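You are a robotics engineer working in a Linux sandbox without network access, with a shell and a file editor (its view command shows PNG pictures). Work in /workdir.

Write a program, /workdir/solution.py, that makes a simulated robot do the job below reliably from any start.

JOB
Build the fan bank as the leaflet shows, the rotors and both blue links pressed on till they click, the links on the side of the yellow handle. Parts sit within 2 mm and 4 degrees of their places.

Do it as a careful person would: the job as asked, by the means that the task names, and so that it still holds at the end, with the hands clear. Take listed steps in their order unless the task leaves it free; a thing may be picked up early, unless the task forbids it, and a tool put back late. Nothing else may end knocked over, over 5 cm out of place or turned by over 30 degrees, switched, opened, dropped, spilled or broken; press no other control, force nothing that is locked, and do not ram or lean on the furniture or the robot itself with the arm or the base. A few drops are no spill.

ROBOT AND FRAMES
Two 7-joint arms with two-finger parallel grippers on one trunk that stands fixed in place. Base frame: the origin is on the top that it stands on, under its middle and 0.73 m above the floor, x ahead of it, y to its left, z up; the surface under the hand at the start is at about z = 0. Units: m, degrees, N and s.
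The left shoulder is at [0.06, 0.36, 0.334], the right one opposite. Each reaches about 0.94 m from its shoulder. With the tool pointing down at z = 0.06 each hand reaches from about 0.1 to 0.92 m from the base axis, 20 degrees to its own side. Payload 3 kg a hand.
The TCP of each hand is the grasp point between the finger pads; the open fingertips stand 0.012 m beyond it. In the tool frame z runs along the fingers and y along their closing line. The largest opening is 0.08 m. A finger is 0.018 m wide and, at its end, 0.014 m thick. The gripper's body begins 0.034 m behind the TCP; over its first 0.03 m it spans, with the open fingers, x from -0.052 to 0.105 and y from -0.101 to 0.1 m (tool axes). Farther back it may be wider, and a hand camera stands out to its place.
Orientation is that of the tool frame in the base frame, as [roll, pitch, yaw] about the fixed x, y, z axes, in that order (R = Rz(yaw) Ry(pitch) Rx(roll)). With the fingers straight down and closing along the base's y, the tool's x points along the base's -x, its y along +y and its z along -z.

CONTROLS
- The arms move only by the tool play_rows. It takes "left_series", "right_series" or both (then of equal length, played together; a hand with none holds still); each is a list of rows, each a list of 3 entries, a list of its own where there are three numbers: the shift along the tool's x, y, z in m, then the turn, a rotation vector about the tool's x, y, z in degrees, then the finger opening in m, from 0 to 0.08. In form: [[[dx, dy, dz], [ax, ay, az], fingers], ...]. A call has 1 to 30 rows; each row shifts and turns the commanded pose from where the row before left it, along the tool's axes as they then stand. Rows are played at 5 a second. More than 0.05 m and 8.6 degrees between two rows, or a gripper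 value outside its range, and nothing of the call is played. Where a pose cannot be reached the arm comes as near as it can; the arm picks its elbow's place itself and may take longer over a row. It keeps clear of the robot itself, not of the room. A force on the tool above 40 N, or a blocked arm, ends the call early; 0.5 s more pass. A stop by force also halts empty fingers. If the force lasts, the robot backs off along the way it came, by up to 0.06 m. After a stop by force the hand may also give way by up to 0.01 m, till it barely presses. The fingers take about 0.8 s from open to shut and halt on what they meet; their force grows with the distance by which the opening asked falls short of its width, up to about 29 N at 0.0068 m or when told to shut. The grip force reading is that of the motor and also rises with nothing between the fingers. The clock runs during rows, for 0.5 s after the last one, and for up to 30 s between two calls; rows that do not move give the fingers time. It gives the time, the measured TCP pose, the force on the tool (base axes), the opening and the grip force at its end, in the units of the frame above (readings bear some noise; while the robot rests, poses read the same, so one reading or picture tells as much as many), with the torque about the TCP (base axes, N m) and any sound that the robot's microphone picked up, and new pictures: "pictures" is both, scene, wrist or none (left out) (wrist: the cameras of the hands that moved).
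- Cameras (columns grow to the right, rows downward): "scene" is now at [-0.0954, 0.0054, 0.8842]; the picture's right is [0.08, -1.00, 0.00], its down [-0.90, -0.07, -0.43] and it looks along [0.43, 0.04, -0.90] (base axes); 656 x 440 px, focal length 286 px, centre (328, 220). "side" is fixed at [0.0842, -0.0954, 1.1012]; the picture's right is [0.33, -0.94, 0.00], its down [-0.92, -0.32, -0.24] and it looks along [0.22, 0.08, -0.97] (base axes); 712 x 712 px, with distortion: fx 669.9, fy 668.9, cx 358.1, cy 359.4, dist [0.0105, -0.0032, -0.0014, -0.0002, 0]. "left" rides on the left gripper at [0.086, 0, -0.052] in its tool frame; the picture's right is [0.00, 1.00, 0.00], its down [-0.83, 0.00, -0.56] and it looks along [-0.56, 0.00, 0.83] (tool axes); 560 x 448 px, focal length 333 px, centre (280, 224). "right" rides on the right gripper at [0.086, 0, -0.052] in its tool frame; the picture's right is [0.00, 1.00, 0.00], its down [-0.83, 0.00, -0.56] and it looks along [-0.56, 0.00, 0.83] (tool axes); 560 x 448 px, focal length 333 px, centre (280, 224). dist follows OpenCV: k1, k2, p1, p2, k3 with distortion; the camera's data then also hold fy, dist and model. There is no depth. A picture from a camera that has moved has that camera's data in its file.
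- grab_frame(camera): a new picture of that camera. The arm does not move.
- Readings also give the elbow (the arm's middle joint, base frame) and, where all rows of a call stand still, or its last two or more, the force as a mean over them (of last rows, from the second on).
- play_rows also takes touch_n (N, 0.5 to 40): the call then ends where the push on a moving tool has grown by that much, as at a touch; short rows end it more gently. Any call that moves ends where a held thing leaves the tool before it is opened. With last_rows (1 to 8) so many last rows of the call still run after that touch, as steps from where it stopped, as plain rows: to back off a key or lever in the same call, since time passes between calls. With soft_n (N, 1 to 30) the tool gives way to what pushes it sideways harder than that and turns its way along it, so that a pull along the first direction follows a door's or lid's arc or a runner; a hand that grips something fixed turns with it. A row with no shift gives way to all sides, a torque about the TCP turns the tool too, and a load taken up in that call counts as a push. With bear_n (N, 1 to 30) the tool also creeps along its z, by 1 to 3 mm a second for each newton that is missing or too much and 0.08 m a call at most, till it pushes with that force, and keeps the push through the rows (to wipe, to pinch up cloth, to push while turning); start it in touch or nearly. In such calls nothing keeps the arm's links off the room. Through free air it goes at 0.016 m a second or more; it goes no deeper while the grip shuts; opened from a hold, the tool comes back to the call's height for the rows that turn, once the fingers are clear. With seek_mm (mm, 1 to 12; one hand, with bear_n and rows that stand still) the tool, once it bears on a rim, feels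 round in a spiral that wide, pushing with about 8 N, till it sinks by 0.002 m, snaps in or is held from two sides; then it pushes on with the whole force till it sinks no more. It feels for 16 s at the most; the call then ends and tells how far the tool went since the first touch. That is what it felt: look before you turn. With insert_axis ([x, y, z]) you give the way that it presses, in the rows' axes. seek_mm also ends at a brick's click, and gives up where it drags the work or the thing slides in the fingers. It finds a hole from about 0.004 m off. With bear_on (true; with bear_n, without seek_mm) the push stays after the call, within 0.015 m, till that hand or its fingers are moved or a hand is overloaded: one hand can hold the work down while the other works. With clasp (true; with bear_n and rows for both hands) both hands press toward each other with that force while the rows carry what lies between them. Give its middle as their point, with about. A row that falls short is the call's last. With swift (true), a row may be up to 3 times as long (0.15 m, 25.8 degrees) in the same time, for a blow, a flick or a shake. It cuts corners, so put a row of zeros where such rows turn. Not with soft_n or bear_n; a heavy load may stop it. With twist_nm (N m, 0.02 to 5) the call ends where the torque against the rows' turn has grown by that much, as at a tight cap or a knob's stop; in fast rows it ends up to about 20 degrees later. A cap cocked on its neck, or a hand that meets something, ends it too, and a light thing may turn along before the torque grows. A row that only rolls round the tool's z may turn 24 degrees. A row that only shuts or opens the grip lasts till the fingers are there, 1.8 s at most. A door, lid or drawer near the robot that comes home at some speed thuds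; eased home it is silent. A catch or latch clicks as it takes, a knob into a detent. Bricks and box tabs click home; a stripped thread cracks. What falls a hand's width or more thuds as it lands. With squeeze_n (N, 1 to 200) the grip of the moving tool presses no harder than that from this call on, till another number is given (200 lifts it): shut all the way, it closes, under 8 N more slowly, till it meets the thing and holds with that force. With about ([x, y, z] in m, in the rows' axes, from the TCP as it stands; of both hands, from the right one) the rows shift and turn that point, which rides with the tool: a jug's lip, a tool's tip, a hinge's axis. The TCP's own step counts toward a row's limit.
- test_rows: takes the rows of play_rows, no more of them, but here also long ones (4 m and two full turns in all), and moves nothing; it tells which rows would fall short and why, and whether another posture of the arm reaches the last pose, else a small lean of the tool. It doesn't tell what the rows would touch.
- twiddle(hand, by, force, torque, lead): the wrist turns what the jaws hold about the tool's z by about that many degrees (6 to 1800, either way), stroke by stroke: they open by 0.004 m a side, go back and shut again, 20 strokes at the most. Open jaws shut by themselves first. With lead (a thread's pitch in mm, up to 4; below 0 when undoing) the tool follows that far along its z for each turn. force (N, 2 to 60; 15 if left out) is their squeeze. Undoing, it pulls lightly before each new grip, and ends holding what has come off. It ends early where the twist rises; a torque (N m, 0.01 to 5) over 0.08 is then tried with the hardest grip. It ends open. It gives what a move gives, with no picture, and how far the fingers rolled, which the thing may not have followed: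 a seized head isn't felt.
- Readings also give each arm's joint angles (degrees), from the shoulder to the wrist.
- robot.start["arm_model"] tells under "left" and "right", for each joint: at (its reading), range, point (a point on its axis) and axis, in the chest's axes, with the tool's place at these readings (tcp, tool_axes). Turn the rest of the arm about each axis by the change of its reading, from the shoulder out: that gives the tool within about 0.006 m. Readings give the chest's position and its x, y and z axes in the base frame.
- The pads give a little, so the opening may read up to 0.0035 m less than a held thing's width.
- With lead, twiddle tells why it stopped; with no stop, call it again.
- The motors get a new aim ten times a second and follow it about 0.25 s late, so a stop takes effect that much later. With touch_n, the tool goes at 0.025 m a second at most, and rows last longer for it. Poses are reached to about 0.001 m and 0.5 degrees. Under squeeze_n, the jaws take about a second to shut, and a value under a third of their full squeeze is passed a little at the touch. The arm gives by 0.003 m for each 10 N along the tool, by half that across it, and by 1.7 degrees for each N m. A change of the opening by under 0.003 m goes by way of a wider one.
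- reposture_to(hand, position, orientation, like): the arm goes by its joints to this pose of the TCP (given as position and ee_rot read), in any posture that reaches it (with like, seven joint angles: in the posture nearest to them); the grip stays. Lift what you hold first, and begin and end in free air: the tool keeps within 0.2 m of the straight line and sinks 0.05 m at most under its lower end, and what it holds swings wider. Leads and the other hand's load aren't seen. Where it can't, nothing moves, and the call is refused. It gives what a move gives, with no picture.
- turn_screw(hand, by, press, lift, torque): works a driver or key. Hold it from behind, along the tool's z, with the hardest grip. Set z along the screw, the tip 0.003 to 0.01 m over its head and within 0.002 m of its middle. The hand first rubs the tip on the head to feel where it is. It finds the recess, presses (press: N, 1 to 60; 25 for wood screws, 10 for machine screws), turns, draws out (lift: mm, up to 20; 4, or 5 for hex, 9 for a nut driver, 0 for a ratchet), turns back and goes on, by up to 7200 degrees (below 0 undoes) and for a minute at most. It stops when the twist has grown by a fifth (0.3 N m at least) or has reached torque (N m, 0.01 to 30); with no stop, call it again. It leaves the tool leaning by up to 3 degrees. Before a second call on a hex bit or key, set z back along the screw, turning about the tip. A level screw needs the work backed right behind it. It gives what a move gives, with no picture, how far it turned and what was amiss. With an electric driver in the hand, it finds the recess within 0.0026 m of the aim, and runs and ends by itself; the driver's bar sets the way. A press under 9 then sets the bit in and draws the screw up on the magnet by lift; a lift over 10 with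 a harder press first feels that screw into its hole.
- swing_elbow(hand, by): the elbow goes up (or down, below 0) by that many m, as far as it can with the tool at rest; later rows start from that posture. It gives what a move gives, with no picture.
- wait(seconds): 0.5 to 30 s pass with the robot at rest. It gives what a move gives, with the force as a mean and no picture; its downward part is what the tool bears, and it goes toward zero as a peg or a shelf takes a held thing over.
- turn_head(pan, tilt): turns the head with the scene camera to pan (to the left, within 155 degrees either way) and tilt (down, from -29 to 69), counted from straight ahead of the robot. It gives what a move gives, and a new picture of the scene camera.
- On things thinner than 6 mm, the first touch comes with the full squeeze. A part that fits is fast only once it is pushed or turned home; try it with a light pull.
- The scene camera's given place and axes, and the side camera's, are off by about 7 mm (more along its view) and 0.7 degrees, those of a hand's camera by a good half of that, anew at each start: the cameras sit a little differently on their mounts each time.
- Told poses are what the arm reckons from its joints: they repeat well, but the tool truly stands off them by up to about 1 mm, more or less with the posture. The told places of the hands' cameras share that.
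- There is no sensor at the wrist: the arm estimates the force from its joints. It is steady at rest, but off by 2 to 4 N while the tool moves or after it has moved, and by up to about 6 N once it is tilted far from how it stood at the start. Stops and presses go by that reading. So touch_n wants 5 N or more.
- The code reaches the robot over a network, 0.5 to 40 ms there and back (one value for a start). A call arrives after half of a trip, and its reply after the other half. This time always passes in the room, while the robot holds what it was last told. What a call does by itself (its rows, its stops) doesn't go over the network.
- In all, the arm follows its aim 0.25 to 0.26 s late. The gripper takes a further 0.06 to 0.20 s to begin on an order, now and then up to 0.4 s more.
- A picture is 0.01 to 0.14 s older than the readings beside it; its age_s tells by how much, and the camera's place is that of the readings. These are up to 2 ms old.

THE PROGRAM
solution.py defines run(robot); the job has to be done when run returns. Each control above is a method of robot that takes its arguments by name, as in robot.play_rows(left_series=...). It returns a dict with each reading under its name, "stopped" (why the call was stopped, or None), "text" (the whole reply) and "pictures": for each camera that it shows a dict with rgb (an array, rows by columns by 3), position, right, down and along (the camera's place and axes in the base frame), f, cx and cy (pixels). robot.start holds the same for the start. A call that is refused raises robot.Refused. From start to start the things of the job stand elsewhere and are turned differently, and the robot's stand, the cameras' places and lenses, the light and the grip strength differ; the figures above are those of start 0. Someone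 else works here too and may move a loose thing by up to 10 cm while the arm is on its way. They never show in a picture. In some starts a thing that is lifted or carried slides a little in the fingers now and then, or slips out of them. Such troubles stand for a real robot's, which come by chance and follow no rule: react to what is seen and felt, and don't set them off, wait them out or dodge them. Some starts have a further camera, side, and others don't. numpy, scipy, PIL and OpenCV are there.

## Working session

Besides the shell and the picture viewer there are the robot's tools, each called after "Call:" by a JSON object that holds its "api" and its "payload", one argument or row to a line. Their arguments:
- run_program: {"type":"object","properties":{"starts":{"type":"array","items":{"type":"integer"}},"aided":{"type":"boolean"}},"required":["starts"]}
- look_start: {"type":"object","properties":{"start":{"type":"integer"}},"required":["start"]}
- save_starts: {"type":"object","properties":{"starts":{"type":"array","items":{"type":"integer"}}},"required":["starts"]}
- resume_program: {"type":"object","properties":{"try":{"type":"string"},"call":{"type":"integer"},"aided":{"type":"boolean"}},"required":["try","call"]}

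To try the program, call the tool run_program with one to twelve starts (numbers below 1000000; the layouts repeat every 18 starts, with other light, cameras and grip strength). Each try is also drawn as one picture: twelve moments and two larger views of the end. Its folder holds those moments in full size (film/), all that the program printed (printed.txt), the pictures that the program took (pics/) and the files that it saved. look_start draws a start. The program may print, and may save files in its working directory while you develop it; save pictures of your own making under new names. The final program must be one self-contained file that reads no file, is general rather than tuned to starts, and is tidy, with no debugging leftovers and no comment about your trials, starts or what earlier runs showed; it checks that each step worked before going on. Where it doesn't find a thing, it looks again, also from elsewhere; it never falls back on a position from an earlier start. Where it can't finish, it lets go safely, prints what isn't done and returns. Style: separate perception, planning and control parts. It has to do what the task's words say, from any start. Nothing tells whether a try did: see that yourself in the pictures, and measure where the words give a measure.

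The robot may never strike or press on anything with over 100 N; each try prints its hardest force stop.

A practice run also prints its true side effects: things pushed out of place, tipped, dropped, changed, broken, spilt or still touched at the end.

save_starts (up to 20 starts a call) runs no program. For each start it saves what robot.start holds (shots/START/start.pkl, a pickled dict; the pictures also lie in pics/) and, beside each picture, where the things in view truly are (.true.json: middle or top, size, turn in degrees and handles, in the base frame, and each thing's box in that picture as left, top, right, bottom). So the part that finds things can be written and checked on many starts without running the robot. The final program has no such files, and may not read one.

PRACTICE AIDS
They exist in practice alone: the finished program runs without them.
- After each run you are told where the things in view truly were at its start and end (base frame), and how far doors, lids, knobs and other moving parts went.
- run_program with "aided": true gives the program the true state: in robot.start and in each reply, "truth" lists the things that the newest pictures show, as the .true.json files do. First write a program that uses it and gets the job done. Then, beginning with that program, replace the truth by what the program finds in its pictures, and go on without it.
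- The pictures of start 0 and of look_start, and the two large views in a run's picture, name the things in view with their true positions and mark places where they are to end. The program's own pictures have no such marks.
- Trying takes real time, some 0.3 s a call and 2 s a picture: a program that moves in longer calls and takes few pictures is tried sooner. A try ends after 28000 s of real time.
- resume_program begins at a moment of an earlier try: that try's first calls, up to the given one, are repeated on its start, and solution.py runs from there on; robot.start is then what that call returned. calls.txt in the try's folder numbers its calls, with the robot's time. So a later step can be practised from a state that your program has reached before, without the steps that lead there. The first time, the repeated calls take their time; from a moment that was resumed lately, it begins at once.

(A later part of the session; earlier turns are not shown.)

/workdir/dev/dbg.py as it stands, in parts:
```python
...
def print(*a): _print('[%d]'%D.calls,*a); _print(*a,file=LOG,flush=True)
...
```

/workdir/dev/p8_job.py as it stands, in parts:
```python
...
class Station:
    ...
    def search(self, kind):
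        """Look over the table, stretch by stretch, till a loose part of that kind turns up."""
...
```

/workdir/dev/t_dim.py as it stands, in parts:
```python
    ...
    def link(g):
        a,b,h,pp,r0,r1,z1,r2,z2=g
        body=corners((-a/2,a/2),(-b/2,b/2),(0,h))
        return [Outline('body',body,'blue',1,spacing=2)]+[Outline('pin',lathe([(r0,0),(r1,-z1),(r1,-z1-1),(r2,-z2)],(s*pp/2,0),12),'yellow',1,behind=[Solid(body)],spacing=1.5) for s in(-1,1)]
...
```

```bash
cd /workdir; cut -c1-330 runs/025_start609/printed.txt
```

```text
start [ 0.2586 -0.0619  0.0617]
    play_rows ["stopped in row 3 (left hand): the force on the tool changed by as much as was asked; the commanded pose now lies on the row's line, as far along as the tool got"] z 61.7 [-0.7, 1.3, 3.2]
    grab_frame [] z 61.7 [-0.7, 1.3, 3.2]
[('fan housing', [0.3, -0.014, 0.035], 0.0, 0), ('fan housing', [0.299, 0.079, 0.035], 90.0, 0), ('fan housing', [0.3, -0.108, 0.035], 0.0, 0), ('blue link', [0.483, -0.328, 0.019], 66.0, 90), ('blue link', [0.259, -0.062, 0.051], -90.0, 1), ('fan carrier', [0.296, -0.015, 0.024], -90.0, 0)]
rest
    play_rows [] z 61.7 [-0.4, -0.7, -0.6]
    grab_frame [] z 61.7 [-0.4, -0.7, -0.6]
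[('fan housing', [0.3, -0.014, 0.034], 0.0, 0), ('fan housing', [0.299, 0.079, 0.035], 90.0, 0), ('fan housing', [0.3, -0.108, 0.035], 0.0, 0), ('blue link', [0.483, -0.328, 0.019], 66.0, 90), ('blue link', [0.259, -0.062, 0.051], -90.0, 1), ('fan carrier', [0.296, -0.015, 0.024], -90.0, 0)]
lift 3
    play_rows [] z 64.1 [0.0, -0.5, -1.4]
    grab_frame [] z 64.1 [0.0, -0.5, -1.4]
[('fan housing', [0.3, -0.014, 0.035], 0.0, 0), ('fan housing', [0.299, 0.079, 0.035], 90.0, 0), ('fan housing', [0.3, -0.108, 0.035], 0.0, 0), ('blue link', [0.483, -0.328, 0.019], 66.0, 90), ('blue link', [0.259, -0.061, 0.053], -90.0, 1), ('fan carrier', [0.296, -0.015, 0.024], -90.0, 0)]
press
    play_rows ["stopped in row 5 (left hand): the force on the tool changed by as much as was asked; the commanded pose now lies on the row's line, as far along as the tool got"] z 61.7 [0.1, -0.9, -1.3]
    play_rows ["stopped in row 3 (left hand): the force on the tool changed by as much as was asked; the commanded pose now lies on the row's line, as far along as the tool got"] z 61.7 [-0.2, -0.6, -1.1]
    grab_frame [] z 61.7 [-0.2, -0.6, -1.1]
[('fan housing', [0.3, -0.014, 0.035], 0.0, 0), ('fan housing', [0.299, 0.079, 0.035], 90.0, 0), ('fan housing', [0.3, -0.108, 0.035], 0.0, 0), ('blue link', [0.483, -0.328, 0.019], 66.0, 90), ('blue link', [0.259, -0.062, 0.051], -90.0, 1), ('fan carrier', [0.296, -0.015, 0.024], -90.0, 0)]
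lift 3
    play_rows [] z 64.9 [-0.8, -0.4, -2.3]
    grab_frame [] z 64.9 [-0.8, -0.4, -2.3]
[('fan housing', [0.3, -0.014, 0.035], 0.0, 0), ('fan housing', [0.299, 0.079, 0.035], 90.0, 0), ('fan housing', [0.3, -0.108, 0.035], 0.0, 0), ('blue link', [0.483, -0.328, 0.019], 66.0, 90), ('blue link', [0.259, -0.061, 0.054], -90.0, 1), ('fan carrier', [0.296, -0.015, 0.024], -90.0, 0)]
press
    play_rows ["stopped in row 6 (left hand): the force on the tool changed by as much as was asked; the commanded pose now lies on the row's line, as far along as the tool got"] z 61.5 [0.3, -1.0, -1.6]
    play_rows ["stopped in row 7 (left hand): the force on the tool changed by as much as was asked; the commanded pose now lies on the row's line, as far along as the tool got"] z 61.5 [-0.4, -0.7, -0.8]
    grab_frame [] z 61.5 [-0.4, -0.7, -0.8]
[('fan housing', [0.3, -0.014, 0.034], 0.0, 0), ('fan housing', [0.299, 0.079, 0.035], 90.0, 0), ('fan housing', [0.3, -0.108, 0.035], 0.0, 0), ('blue link', [0.483, -0.328, 0.019], 66.0, 90), ('blue link', [0.259, -0.061, 0.05], -90.0, 1), ('fan carrier', [0.296, -0.015, 0.024], -90.0, 0)]
    play_rows [] z 61.5 [0.0, -0.5, -0.6]
    grab_frame [] z 61.5 [0.0, -0.5, -0.6]
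[('fan housing', [0.3, -0.014, 0.035], 0.0, 0), ('fan housing', [0.299, 0.079, 0.035], 90.0, 0), ('fan housing', [0.3, -0.108, 0.035], 0.0, 0), ('blue link', [0.483, -0.328, 0.019], 66.0, 90), ('blue link', [0.259, -0.061, 0.05], -90.0, 0), ('fan carrier', [0.296, -0.015, 0.024], -90.0, 0)]
```

```bash
cd /workdir; python - <<'E'
import glob,re,numpy as np
out=[]
for f in sorted(glob.glob('runs/*/log.txt')):
    L=open(f).read().splitlines(); lean=None; take=None
    for i,l in enumerate(L):
        m=re.search(r'PLAN link.*lean (-?\d+)',l)
        if m: lean=abs(int(m.group(1)))
        if 'grasp True' in l:
            m=re.search(r'left (-?[\d.]+)',L[i-1]); take=float(m.group(1)) if m else None
        if 'pressed link' in l:
            j=i-1; blk=[]
            while j>0 and ('sink to' in L[j] or '!' in L[j]): blk.append(L[j]); j-=1
            s=[b for b in blk if 'F7' in b][0]
            h=float(re.search(r'sink to ([\d.]+)',s).group(1))+5.1
            left=float(re.search(r'left (-?[\d.]+)',l.split('link')[1]).group(1))
            a=np.radians(lean+0.5*(lean>0))
            out.append((h+left-47-12*np.cos(a)-9*np.sin(a),take,lean,left,any('snap' in b for b in blk),f.split('/')[1]))
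out.sort()
for o in out[:14]: print('%.1f'%o[0],o[1:])
c=np.array([o[0] for o in out]); print(len(c),np.percentile(c,[1,5,25,50,75,95,99]).round(1))
t=np.array([o[1] for o in out if o[1] is not None]); print('take',np.percentile(t,[1,5,25,50,75,95,99]).round(1))
t=np.array([o[3] for o in out if o[4]]); print('left at snap',np.percentile(t,[1,5,25,50,75,95,99]).round(1))
E
```

```text
1.0 (-0.6, 9, -0.8, True, '023_start605')
1.1 (-0.1, 10, -1.3, True, '023_start604')
1.1 (-1.0, 9, -0.0, False, '024_start609')
1.1 (-0.8, 0, -0.0, True, '014_start114')
1.2 (-0.4, 9, -1.4, True, '022_start601')
1.2 (-1.2, 0, -0.1, True, '016_start119')
1.3 (-0.6, 9, -0.0, True, '019_start304')
1.3 (-0.3, 9, -1.0, True, '023_start605')
1.5 (-1.0, 0, 0.1, True, '017_start204')
1.5 (-0.5, 0, 0.5, True, '019_start303')
1.6 (-0.3, 10, -0.6, True, '023_start607')
1.7 (-0.8, 10, 0.1, True, '024_start611')
1.7 (0.2, 10, -1.0, True, '023_start603')
1.7 (0.2, 10, 0.0, True, '024_start612')
159 [ 1.1  1.5  2.1  2.5  3.   8.5 11. ]
take [-1.  -0.8 -0.3  0.   0.3  0.7  0.8]
left at snap [-1.2 -0.8 -0.1  0.   0.3  0.8  0.9]
```

```bash
cd /workdir && cat dev/p4_find.py
```

```text
# ======================================================================================
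# Perception: what the things look like
# ======================================================================================

def patches(mask):
    """The middles and the areas in pixels of a mask's patches."""
    _, _, stats, middles = cv2.connectedComponentsWithStats(mask.astype(np.uint8), connectivity=4)
    return middles[1:], stats[1:, cv2.CC_STAT_AREA]


def by_colour(colour, least, most):
    """A finder of the pixels amid patches of that colour, full or pale, with an area between these in square mm."""
    def find(view, _table):
        found = []
        for shade in (colour, "pale " + colour):
            pixels, areas = patches(view.mask(shade))
            for pixel, area in zip(pixels[areas > 15], areas[areas > 15]):
                scale = view.depth(view.on_plane([pixel], 0.025)[0]) / view.focal[0] / MM
                if least < area * scale ** 2 < most and all(np.hypot(*(pixel - p)) * scale > 4 for p in found):
                    found.append(pixel)
        return found[:8]
    return find


def by_ring(channel, radius, height, cell, least):
    """A finder of the pixels amid level rings at about that height, across which the channel rises outward.

    It looks at the table from straight above, in cells that many mm wide, and lets the edges vote.
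    """
    cells = round(radius / cell)
    span = np.arange(-cells - 4, cells + 5)
    across = np.stack(np.meshgrid(span, span, indexing="ij"), -1)
    ring = np.exp(-((np.linalg.norm(across, axis=-1) - radius / cell) / 1.5) ** 2)
    kernel = np.float32(unit(across) * (ring / ring.sum())[..., None])

    def find(view, table):
        xs, ys = np.meshgrid(*(np.arange(*bounds, cell) for bounds in table.bounds[:2]), indexing="ij")
        grid = table.pose(np.stack([xs, ys, np.full(xs.shape, height - BOARD_TOP)], -1) * MM)
        pixels = np.float32(view.project(grid))
        flat = cv2.remap(view.channel(channel), pixels, None, cv2.INTER_LINEAR, borderMode=cv2.BORDER_REPLICATE)
        slope = np.stack(np.gradient(cv2.GaussianBlur(flat, (0, 0), 1.0)), -1)
        slope /= np.linalg.norm(slope, axis=-1, keepdims=True) + 3.0
        votes = sum(cv2.filter2D(slope[..., k], -1, kernel[..., k]) for k in (0, 1))
        peaks = (votes > least) & (votes == ndimage.maximum_filter(votes, 2 * cells))
        return pixels[peaks][np.argsort(-votes[peaks])[:8]]
    return find


class Look:
    """How a kind of part shows in pictures.

    The finder gives pixels where its point mark may be. It may rest in any of the attitudes, turned by any of the
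    yaws; doubt tells how far such a guess may be off. solids are the bodies with which it hides other things.
    held are its outlines about the point where it is gripped. In the fingers anything may be behind it, so only
    those in the steady channels keep their sign there.
    """

    def __init__(self, kind, outlines, solids, finder, mark, yaws, doubt, steady=(), attitudes=(np.eye(3),)):
        self.outlines, self.solids, self.pivot = outlines, solids, Pose(np.array(kind.grip) * MM)
        self.held = [(outline if outline.channel in steady else outline.unsigned()).at(self.pivot.inv())
                     for outline in outlines]
        self.finder, self.mark = finder, np.array(mark) * MM
        self.yaws, self.doubt, self.attitudes = yaws, doubt, attitudes
        self.resting_doubt = np.minimum(doubt, spread(5, 0.15, 0.15, 15))


def filter_look():
    plate, handle = Solid(FILTER.boxes[0].corners()), Solid(bevelled(FILTER.boxes[1], 0.9))
    outlines = [Outline(plate.vertices, "g or teal", -1, behind=[handle], spacing=6),
                Outline(handle.vertices, "yellow", 1, behind=[Solid(plate.vertices + 2 * MM * X)], spacing=4)]
    outlines += [Outline(circle(2.5, 0, at), "light", -1, behind=[handle], spacing=1.5) for at in PINS]
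    return Look(FILTER, outlines, [plate, handle], by_colour("yellow", 200, 2500), (-54, 0, 8),
                range(0, 360, 15), spread(6, 3, 2, 8), steady=("yellow",))


def housing_look():
    body = np.vstack([lathe([(3, 0), (3, -25)], (x, y), 16) for x in (-43, 43) for y in (-43, 43)])
    outlines = [Outline(body, "white", 1, keep=lambda points: points[:, 2] > -0.5 * MM),
                Outline(body, spacing=5, keep=lambda points: points[:, 2] <= -0.5 * MM),
                Outline(circle(BORE, 0, n=72), "white", -1),
                Outline(lathe([(12, -21), (12, -13), (9.7, -10)], n=36), "red", 1)]
    outlines += [Outline(circle(2.15, 0, at), "white", -1, spacing=1.5) for at in HOLES]
    return Look(HOUSING, outlines, [Solid(HOUSING.points())], by_ring("white", BORE, 35, 2.0, 0.27), (0, 0, 0),
                range(0, 90, 15), spread(5, 6, 8, 10), steady=("red",))


def rotor_look():
    outlines = [Outline(circle(11.15, 0, n=48), "pink", -1, spacing=1.5),
                Outline(lathe([(15.2, 0), (16, -0.8)], n=48))]
    solids = [Solid(lathe([(16, 0), (16, -20)])), Solid(lathe([(42, -8), (42, -20)]))]
    return Look(ROTOR, outlines, solids, by_ring("pink", 11.15, 32, 1.2, 0.36), (0, 0, 0), (0,),
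                spread(5, 1.5, 2, 0.01), steady=("pink",))


def link_look():
    body = Solid(bevelled(LINK.boxes[0], 0.8))
    pins = [Solid(lathe([(1.5, 0), (1.5, -4.5), (0.6, -6.7)], (x, 0), 12)) for x in (-LINK_PIN, LINK_PIN)]
    outlines = [Outline(body.vertices, "blue", 1, behind=pins, spacing=1.5)]
    outlines += [Outline(pin.vertices, "gold", 1, behind=[body], spacing=1.5) for pin in pins]
    return Look(LINK, outlines, [Solid(LINK.points())], by_colour("blue", 60, 750), (0, 0, 6.5), range(0, 360, 30),
                spread(3, 0.6, 1.5, 15), attitudes=(np.eye(3), turn(X, 90), turn(X, 180), turn(Y, 90)))


LOOKS = {FILTER: filter_look(), HOUSING: housing_look(), ROTOR: rotor_look(), LINK: link_look()}

ANY_ATTITUDES = [turn(Z, yaw) @ turn(Y, slope) @ turn(X, roll) for yaw in range(0, 360, 30)
                 for slope in (0, 30, 60) for roll in range(0, 360 if slope else 181, 45)]

BOARD_OUTLINES = [Outline(corners(*BOARD.bounds[:2], (0,)), "teal", 1)]
LEAFLET_OUTLINES = [Outline(LEAFLET.pose(corners((0,), *LEAFLET.bounds[1:])), "white", 1)]
PIN_OUTLINES = [Outline(lathe([(1.9, 0), (1.9, 11.5), (1.05, 14.5)], at, 16), "red", 1, spacing=2,
                        keep=lambda points: points[:, 2] > 3.5 * MM) for at in PINS]
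PLATE_OUTLINE = Outline(corners((-61.7, 54), (-151.2, 151.2), (-2.4, 0)), "teal", -1, spacing=8,
                        keep=lambda points: points[:, 0] < 40 * MM)
STAND_OUTLINES = [Outline(corners((x - 2, x + 2), (-8, 8), (-8, 0)), "teal", -1, spacing=2) for x in (-11, 0, 11)]
NEAR_SLACK = 2.4                 # pixels by which the rounded edges of a held part may be off
LEAFLET_SOLID = Solid(LEAFLET.corners())
BOARD_SIDES = [Solid(corners(xs, ys, (-BOARD_TOP, -2.5))) for side in (-1, 1)
               for xs, ys in (((148 * side, 149 * side), (-409, 409)), ((-149, 149), (408 * side, 409 * side)))]
LIP_SOLID = Solid(corners((49, 54), (-152, 152), (0, 11)))
WALLS_SOLID = BoredSolid(corners((-46, 46), (-46, 46), (-25, -1.2)), BORE)       # a housing, as it hides a link


def blockers_of(*parts):
    return [(part.pose, solid) for part in parts for solid in LOOKS[part.kind].solids]


def finger_blockers(tool, opening):
    half = opening / MM / 2
    return [(tool, Solid(np.vstack([corners((-9.5, 9.5), (side * (half - 1), side * (half + 15)), (-7, 12)),
                                    corners((-11, 11), (side * (half + 10), side * (half + 28)), (-37,))])))
            for side in (-1, 1)]


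# ======================================================================================
# Perception: finding and measuring the things
# ======================================================================================

def find_bench(view):
    """The board and the leaflet behind it in a picture of the whole table, or None."""
    teal = ndimage.binary_opening(view.mask("teal"), iterations=2)
    if teal.sum() < 500:
        return None
    points = view.on_plane(np.argwhere(teal)[:, ::-1], BOARD_TOP * MM)
    (x, y), (width, height), yaw = cv2.minAreaRect(np.float32(points[:, :2]))
    rough = level((x, y, BOARD_TOP * MM), wrap(yaw + 90 * (width > height), 180))
    sideways = [Pose(y * MM * Y) for y in range(-120, 121, 20)]
    board = best_fit(view, BOARD_OUTLINES, [rough @ shift for shift in sideways], spread(30, 10, 0.7, 3))
    guesses = [board.pose @ LEAFLET_ON_BOARD @ shift.shifted(x * MM * X) for x in (0, 30) for shift in sideways]
    leaflet = best_fit(view, LEAFLET_OUTLINES, guesses, spread(20, 2, 0.5, 5))
    if min(board.share, leaflet.share) < 0.4:
        return None
    return Bench(board.pose, board.pose.inv() @ leaflet.pose)


def find_pins(view, carrier):
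    """The carrier's pose by its pins, from a guess that may be some centimetres off, or None."""
    middles, areas = patches(view.mask("red"))
    middles = middles[(areas > 8) & (areas < 900)]
    pins = carrier(np.c_[PINS, np.full(len(PINS), 7)] * MM)
    expected = view.project(pins)[view.sees(pins)]
    shifts = (middles[:, None] - expected).reshape(-1, 2)
    shifts = shifts[np.linalg.norm(shifts, axis=1) < 60]
    if len(shifts) == 0:
        return None
    apart = np.linalg.norm(shifts[:, None, None] + expected[:, None] - middles, axis=-1).min(2)
    shifts = shifts[np.argsort(np.minimum(apart, 10).sum(1))[:6]] / view.focal * view.depth(carrier.p)
    fit = best_fit(view, PIN_OUTLINES, [carrier.shifted(view.camera.R[:, :2] @ shift) for shift in shifts],
                   spread(15, 15, 2, 3))
    return fit.pose if fit.good else None


def calibrate(sightings, carrier):
    """A correction to a hand camera's mount and the carrier's pose, from views of the pins and their pose in each."""
    matches = [Matches(view, PIN_OUTLINES, pose, 2) for view, pose in sightings]
    weights = np.concatenate([match.weights for match in matches])
    doubt = np.r_[spread(30, 0.03, 0.02, 0.1), spread(1, 1, 0.2, 0.2)]
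    found = np.zeros(12)

    def misses(step):
        pose, mount = carrier.nudged((found + step)[:6]), Pose().nudged((found + step)[6:])
        return np.concatenate([match.misses(pose, match.view.camera @ mount) for match in matches])

    for reach in (200, 40, 10, 6, 6):
        found += robust_step(misses, weights, found, doubt, reach)
    return Pose().nudged(found[6:]), carrier.nudged(found[:6])


def resting_guesses(view, pixel, kind, floors):
    """The poses in which a part rests on one of the floors and shows its mark at the pixel."""
    look = LOOKS[kind]
    for floor, attitude, yaw in itertools.product(floors, look.attitudes, look.yaws):
        R = turn(Z, yaw) @ attitude
        height = floor - ((kind.points() - look.mark) @ R[2]).min()
        yield Pose(view.on_plane([pixel], height)[0] - R @ look.mark, R)


def shows_at(view, pixel, kind, pose, slack):
    mark = pose(LOOKS[kind].mark)
    return np.linalg.norm(view.on_plane([pixel], mark[2]) - mark) < slack


def seated_guesses(view, pixel, kind, bench):
    """The poses in which a part is in a seat, wholly or partly, and shows its mark near the pixel."""
    poses = [bench.seat(kind, index).raised(share * kind.entry)
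             for index in range(len(kind.seats)) for share in (0, 0.25, 0.5)]
    return [pose for pose in poses if shows_at(view, pixel, kind, pose, 0.01)]


def amid(view, kind, bench):
    """The view with those fixed things in its way that may hide some of a loose part."""
    blockers = [(bench.leaflet, LEAFLET_SOLID)]
    if kind is LINK:
        blockers += [(bench.board, side) for side in BOARD_SIDES]
        blockers += [(part.pose, WALLS_SOLID) for part in bench.fitted_parts() if part.kind is HOUSING]
    return view.blocked_by(blockers)


def is_hidden(view, part, bench):
    """Whether most of a part's outlines are behind the board or the leaflet."""
    counts = [len(Matches(one, LOOKS[part.kind].outlines, part.pose, 1).points)
              for one in (view, amid(view, part.kind, bench))]
    return counts[1] < 0.5 * counts[0]


def spot(view, kind, bench):
    """The parts of one kind that a picture shows on the table, other than those that are fitted."""
    table, parts = TABLE.at(bench.board), []
    fitted = [part for part in bench.fitted_parts() if part.kind is kind]
    for pixel in LOOKS[kind].finder(view, table):
        point = view.on_plane([pixel], 0.025)
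        on_table = Obstacles([table]).distance(point)[0] < 0.03 and amid(view, None, bench).sees(point)[0]
        if on_table and not any(shows_at(view, pixel, kind, part.pose, 4 * MM) for part in fitted):
            floors = bench.floors_near(point[0], kind)
            guesses = [*resting_guesses(view, pixel, kind, floors), *seated_guesses(view, pixel, kind, bench)]
            fit = refine(amid(view, kind, bench), kind, bench, guesses)
            part, least = Part(kind, fit.pose), FAIR_SHARE if kind is LINK else GOOD_SHARE
            if fit.share > least and not any(part.is_like(other) for other in parts + fitted):
                parts.append(part)
    return parts


def take_stock(view, bench, kinds):
    """Bring the list of loose parts of these kinds up to date with a picture."""
    for kind in kinds:
        if bench.open_seats(kind):
            seen = spot(view, kind, bench)
            gone = [part for part in bench.loose_of(kind) if any(part.is_like(other) for other in seen)
                    or view.sees(part.pose(kind.points()), border=10).all()]
            bench.loose = [part for part in bench.loose if part not in gone] + seen


def lies_plainly(view, link, bench):
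    """Whether a link is seen to rest in a stand, in a seat or in the open, so that one picture tells its pose."""
    in_stand = any(link.shift_to(bench.board @ stand) < 3 * MM for stand in STANDS)
    fits = Fit(amid(view, LINK, bench), LOOKS[LINK].outlines, link.pose).share > 0.7
    return fits and (in_stand or bench.has_started(link) or bench.is_free(link, link.pose))


def crossing(views, pixels):
    """The point nearest to the sight lines through these pixels, and by how much it misses them."""
    across = np.array([np.eye(3) - np.outer(ray, ray) for ray in (view.rays(p)[0] for view, p in zip(views, pixels))])
    eyes = np.array([view.camera.p for view in views])
    point = np.linalg.lstsq(across.sum(0), apply(across, eyes).sum(0), rcond=None)[0]
    return point, np.linalg.norm(apply(across, point - eyes), axis=1).sum()


def locate_link(views, bench, near):
    """The pose of a loose link near that point, however it leans or is wedged, from two pictures; or None."""
    look, views = LOOKS[LINK], [amid(view, LINK, bench) for view in views]
    crossings = [crossing(views, pixels) for pixels in itertools.product(*(look.finder(view, None) for view in views))]
    marks = [(miss + 0.3 * np.linalg.norm(point - near), point) for point, miss in crossings
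             if all(np.linalg.norm(point - part.pose(look.mark)) > 8 * MM for part in bench.fitted_parts())]
    doubt, mark = min(marks, key=lambda entry: entry[0], default=(np.inf, None))
    if doubt > 0.02:
        return None
    fit = best_fit(views, look.outlines, [Pose(mark - R @ look.mark, R) for R in ANY_ATTITUDES], spread(3, 3, 20, 20),
                   merit=lambda fit: fit.evidence)
    return fit.pose if fit.share > FAIR_SHARE else None


def at_rest(view, pose, kind, bench):
    """Level poses that look about like this one: with the part's pins or its body on a floor, or else as high as it."""
    axis = np.abs(pose.R[2]).argmax()
    R = Rotation.align_vectors([Z], [np.sign(pose.R[2, axis]) * pose.R[:, axis]])[0].as_matrix() @ pose.R
    drops = [pose.p[2] - floor + (points @ R[2]).min() for floor in bench.floors_near(pose.p, kind)
             for points in (kind.points(), kind.boxes[0].corners())]
    least = min((drop for drop in drops if abs(drop) < 2.5 * MM), default=0.0)
    sight = pose.p - view.camera.p
    return [Pose(pose.p - sight * drop / sight[2], R)
            for drop in {least, *(drop for drop in drops if 2.5 * MM < abs(drop) < 9 * MM)}]


def refine(view, kind, bench, guesses):
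    """The best fit of a part from these guesses; one that has it lie at rest is preferred."""
    look = LOOKS[kind]
    free = best_fit(view, look.outlines, guesses, look.doubt)
    if free.share > 0.4:
        fits = [fit_model(view, look.outlines, pose, look.resting_doubt, (5, 3, 2, 2))
                for pose in at_rest(view, free.pose, kind, bench)]
        resting = max(fits, key=lambda fit: fit.share - 8 * abs(fit.pose.p[2] - free.pose.p[2]))
        if resting.share > free.share - 0.12:
            return resting
    return free


def measure(view, part, bench, least=GOOD_SHARE):
    """The pose of a part that lies about where it was last seen, or None."""
    guesses = [part.pose] + [part.pose.shifted(shift) for shift in circle(4, 0, n=6)]
    fit = refine(amid(view, part.kind, bench), part.kind, bench, guesses)
    return fit.pose if fit.share > least else None


def follow(view, part, bench):
    """The pose of a part that has just been measured, or None. Its height and tilt stand unless they fit badly."""
    look = LOOKS[part.kind]
    fit = fit_model(amid(view, part.kind, bench), look.outlines, part.pose, look.resting_doubt)
    return fit.pose if fit.good else measure(view, part, bench, WEAK_SHARE)


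def confirm(view, part, bench):
    """The pose of a wedged part if the picture shows it to be still there, or None."""
    fit = fit_model(amid(view, part.kind, bench), LOOKS[part.kind].outlines, part.pose, spread(0.3, 0.1, 0.5, 0.5),
                    (5, 3, 2))
    return fit.pose if fit.share > WEAK_SHARE else None


def measure_hold(view, tool, load):
    """The pose of a held part in the tool's frame, or None. It may have slid down the pads or turned in them."""
    look = LOOKS[load.kind]
    pads = Pose(R=turn(Y, np.degrees(np.arctan2(-tool.R[2, 0], -tool.R[2, 2]))))      # its z leads down along them
    view, guess = view.within(tool @ pads), pads.inv() @ load.pose @ look.pivot
    doubt = 0.15 * np.r_[MM, MM, MM, np.full(3, 1 / load.kind.radius)]
    fit = Fit(view, look.held, fit_model(view, look.held, guess, doubt, (10, 6, 5, 3, 3, 2, 2)).pose, NEAR_SLACK)
    moved = guess.gap_to(fit.pose)[0] > 0.8 * MM
    if moved or fit.share < 0.7:
        turns = [angle * Y for angle in (0, -5, 5, -12, 12)]
        turns += [angle * Z for angle in (-4, 4, -9, 9, -15, 15) if load.kind is HOUSING]
        slides = [guess.nudged(np.r_[z * MM * Z, np.radians(twist)]) for z in (-2, 0, 2, 4, 6, 8) for twist in turns]
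        slid = Fit(view, look.held, best_fit(view, look.held, slides, doubt * [2, 1, 8, 2, 3, 4]).pose, NEAR_SLACK)
        gain = slid.share - fit.share - 1.5e-4 * load.kind.radius * guess.gap_to(slid.pose)[1]
        if gain > (-0.04 if moved else 0.12) and slid.support.sum() > 0.9 * fit.support.sum():
            fit = slid
    return pads @ fit.pose @ look.pivot.inv() if fit.good else None


def carrier_outlines(fitted):
    """The outlines of the carrier's plate, its free pins and the housings on it, with these seats filled."""
    bodies = {key: [Solid(key[0].seats[key[1]](solid.vertices)) for solid in LOOKS[key[0]].solids] for key in fitted}

    def others(*but):
        return [LIP_SOLID] + [solid for key, solids in bodies.items() if key not in but for solid in solids]

    outlines = [PLATE_OUTLINE.hidden_by(others()[1:])]
    outlines += [pin.hidden_by(others((FILTER, 0))) for k, pin in enumerate(PIN_OUTLINES)
                 if (HOUSING, k // len(HOLES)) not in fitted]
    outlines += [outline.at(HOUSING.seats[index]).hidden_by(others((HOUSING, index), (FILTER, 0)))
                 for kind, index in fitted if kind is HOUSING for outline in LOOKS[HOUSING].outlines]
    return outlines


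def measure_carrier(view, fitted, guess, doubt):
    """The carrier's pose where it is about as guessed, or None where too little of it shows."""
    fit = fit_model(view, carrier_outlines(fitted), guess, doubt, (6, 4, 3, 2, 2))
    return fit.pose if fit.good else None


def find_carrier(view, fitted, guess):
    """The carrier's pose, though it may have been shifted by some centimetres, or None."""
    outlines, doubt = carrier_outlines(fitted), spread(4, 1, 0.3, 2)
    fit = fit_model(view, outlines, guess, doubt, (6, 4, 3, 2, 2))
    if fit.share < 0.7:
        steps = np.arange(-112, 113, 14) * MM
        guesses = [guess @ level((x, y, 0), yaw) for x in steps for y in steps for yaw in (-12, 0, 12)]
        plates = [fit_model(view, [PLATE_OUTLINE], guess, spread(10, 0.1, 0.1, 8), (14, 6)) for guess in guesses]
        plates = [plate.pose for plate in sorted(plates, key=lambda plate: -plate.support.sum())[:12]]
        nearby = [guess.shifted(shift) for radius in (5, 10) for shift in circle(radius, 0, n=radius + 1)]
        fit = max(fit, best_fit(view, outlines, plates + nearby, doubt), key=lambda one: one.good * one.support.sum())
    return fit.pose if fit.good else None


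def measure_stand(view, guess, doubt):
    fit = fit_model(view, STAND_OUTLINES, guess, doubt, (6, 4, 3, 2, 2))
    return fit.pose if fit.good else None


def is_seated(view, bench, kind, index, carrier):
    """Whether a picture shows a part of that kind in its seat on the carrier, which is about where it is said."""
    fitted = [key for key in bench.fitted if key != (kind, index)]
    carrier = measure_carrier(view, fitted + [(kind, index)], carrier, spread(1, 0.7, 0.2, 0.4)) or carrier
    over = [Part(other, carrier @ other.seats[k]) for other, k in fitted if KINDS.index(other) >= KINDS.index(kind)]
    seated = Part(kind, carrier @ kind.seats[index])
    pose = measure(view.blocked_by(blockers_of(*over)), seated, bench, FAIR_SHARE)
    if pose is None or seated.shift_to(pose) > 2.2 * MM:
        return False
    return kind is not LINK or abs(wrap(pose.yaw - seated.pose.yaw, 180)) < 3
```

```bash
cd /workdir && cp -r dev dev_bak_025 && cat dev/sub.py && sed -n 1,40p dev/p1_base.py && cat dev/t_att.py dev/t_wedge.py | head -120
```

```text
def sub(f,a,b,n=1):
    f='/workdir/dev/'+f+'.py'; s=open(f).read(); assert s.count(a)==n,(f,a,s.count(a)); open(f,'w').write(s.replace(a,b))
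"""Builds the fan bank of the leaflet with two arms: dust filter, three housings, three rotors, two links.

Perception fits the edges of part models to the hand cameras' pictures, which are calibrated on the carrier's pins.
Planning picks an arm, a grip and a posture for each move, and routes that keep clear of the room and the robot.
Control takes each part, measures it in the fingers against its seat, presses it home by feel and looks whether it
sits. A lying link is first stood up in a stand and gripped anew. After a trouble the bench is looked at afresh.
"""

import contextlib
import copy
import itertools

import cv2
import numpy as np
from scipy import ndimage
from scipy.spatial import ConvexHull
from scipy.spatial.transform import Rotation

MM = 0.001
X, Y, Z = np.eye(3)


# ======================================================================================
# Geometry
# ======================================================================================

def unit(v):
    v = np.asarray(v, float)
    return v / np.maximum(np.linalg.norm(v, axis=-1, keepdims=True), 1e-12)


def dot(a, b):
    return np.sum(a * b, -1)


def apply(R, v):
    return np.einsum("...ij,...j->...i", R, v)


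def spin(axis, angle):
exec(open('/workdir/dev/t_plan.py').read().split("if __name__")[0])
rng=np.random.default_rng(int(sys.argv[1]))
for s in eval(sys.argv[2]):
    bench,arms=setup(s); bench.loose=[]; bench.fitted=[(k,i) for k in (FILTER,HOUSING,ROTOR) for i in range(len(k.seats))]
    for name,A in (('corner',turn(Y,47)),('end',turn(Y,90)),('head',turn(X,180))):
        R=turn(Z,rng.uniform(0,360))@A; xy=(rng.uniform(20,70),rng.uniform(-330,-110))
        pts=np.vstack([LINK.boxes[0].corners(),corners((-6.3,6.3),(0,),(-6.7,))])
        part=Part(LINK,Pose(bench.board(np.array([*xy,0])*MM)-(pts@R[2]).min()*Z,R),True); bench.loose=[part]
        t0=time.time(); m=plan_move({a:0 for a in arms},bench,part)
        if not m.arm: print(s,name,'NONE'); continue
        c,goal,q=choose_goal(m.arm.planner,bench,part,m.grip,m.goals,m.posture)
        t=part.pose@m.grip.tool; u=goal.pose@m.grip.tool
        print(s,name,m.arm.side,goal.place,'cost %.1f gb %.1f lean %d -> %d roll %d'%(m.cost,goal.bias,np.degrees(np.arcsin(t.R[2,0])),np.degrees(np.arcsin(u.R[2,0])),np.degrees(np.arcsin(u.R[2,1]))),'close',(part.pose.R.T@t.R[:,1]).round(1),'up',goal.pose.R[2].round(2),'%.0fs'%(time.time()-t0),flush=True)
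exec(open('/workdir/dev/t_link.py').read().split("if __name__")[0])
exec(open('/workdir/dev/t_plan.py').read().split("if __name__")[0].split('\n',1)[1])
f='/tmp/wedged.pkl'
if not os.path.exists(f):
    C=load('/tmp/cases_021_.pkl'); W=[]
    for i,j in ((5,99),(9,88),(12,82),(16,105),(26,149),(30,72),(33,84),(36,83),(41,105),(42,124),(48,115),(55,131),(58,157),(61,82),(65,142)):
        run,k,t=C[i]; sh=Shot(run,k); p=locate_link([sh.view,Shot(run,j).view],sh.bench,np.array(t['centre'])); W.append((run,k,(p.p,p.R)))
    for run,k,c in (('021_start500',80,(472,-179,19)),('021_start506',112,(102,-25,5)),('021_start509',151,(695,-386,5))):
        sh=Shot(run,k); p=min(spot(sh.view,LINK,sh.bench),key=lambda p:np.linalg.norm(p.pose.p-np.array(c)*MM)).pose; W.append((run,k,(p.p,p.R)))
    pickle.dump(W,open(f,'wb'))
W=load(f)
for i in eval(sys.argv[1]):
    run,k,p=W[i]; sh=Shot(run,k); _,arms=setup(int(run[-3:])%18); bench=sh.bench; bench.loose=[]
    for a in arms: a.planner.set_room(bench.large_things())
    part=Part(LINK,Pose(*p),True); bench.loose.append(part); t0=time.time(); m=plan_move({a:0 for a in arms},bench,part)
    body=part.pose(LINK.boxes[0].corners())[:,2]*1000
    head='%d %s %s t%d body z %.0f..%.0f'%(i,run[-3:],(bench.board.inv()(part.pose.p)*1000).round(),part.pose.tilt,body.min(),body.max())
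    if not m.arm: print(head,'NONE',len(pinches(bench,part)),'%.0fs'%(time.time()-t0),flush=True); continue
    t=part.pose@m.grip.tool; th=bench.small_things(part,part.pose.p); fp=t(finger_points(m.grip.opening))
    x,_,z=t.inv()(part.pose(LINK.boxes[0].lattice(2.5))).T/MM; held=np.mean((np.abs(x)<9)&(z<11.5))
    print(head,m.arm.side,m.goals[0].place,'cost %.1f bias %.1f lean %d'%(m.cost,m.grip.bias,np.degrees(np.arcsin(t.R[2,0]))),'close along',(part.pose.R.T@t.R[:,1]).round(1),'w %.1f'%(m.grip.width*1000),'gap %.1f tip %.1f held %.2f'%(th.distance(fp).min()*1000,fp[:,2].min()*1000,held),'%.0fs'%(time.time()-t0),m.goals[0].place=='aside' and ((m.goals[0].pose.p-part.pose.p)*1000).round(),flush=True)
```

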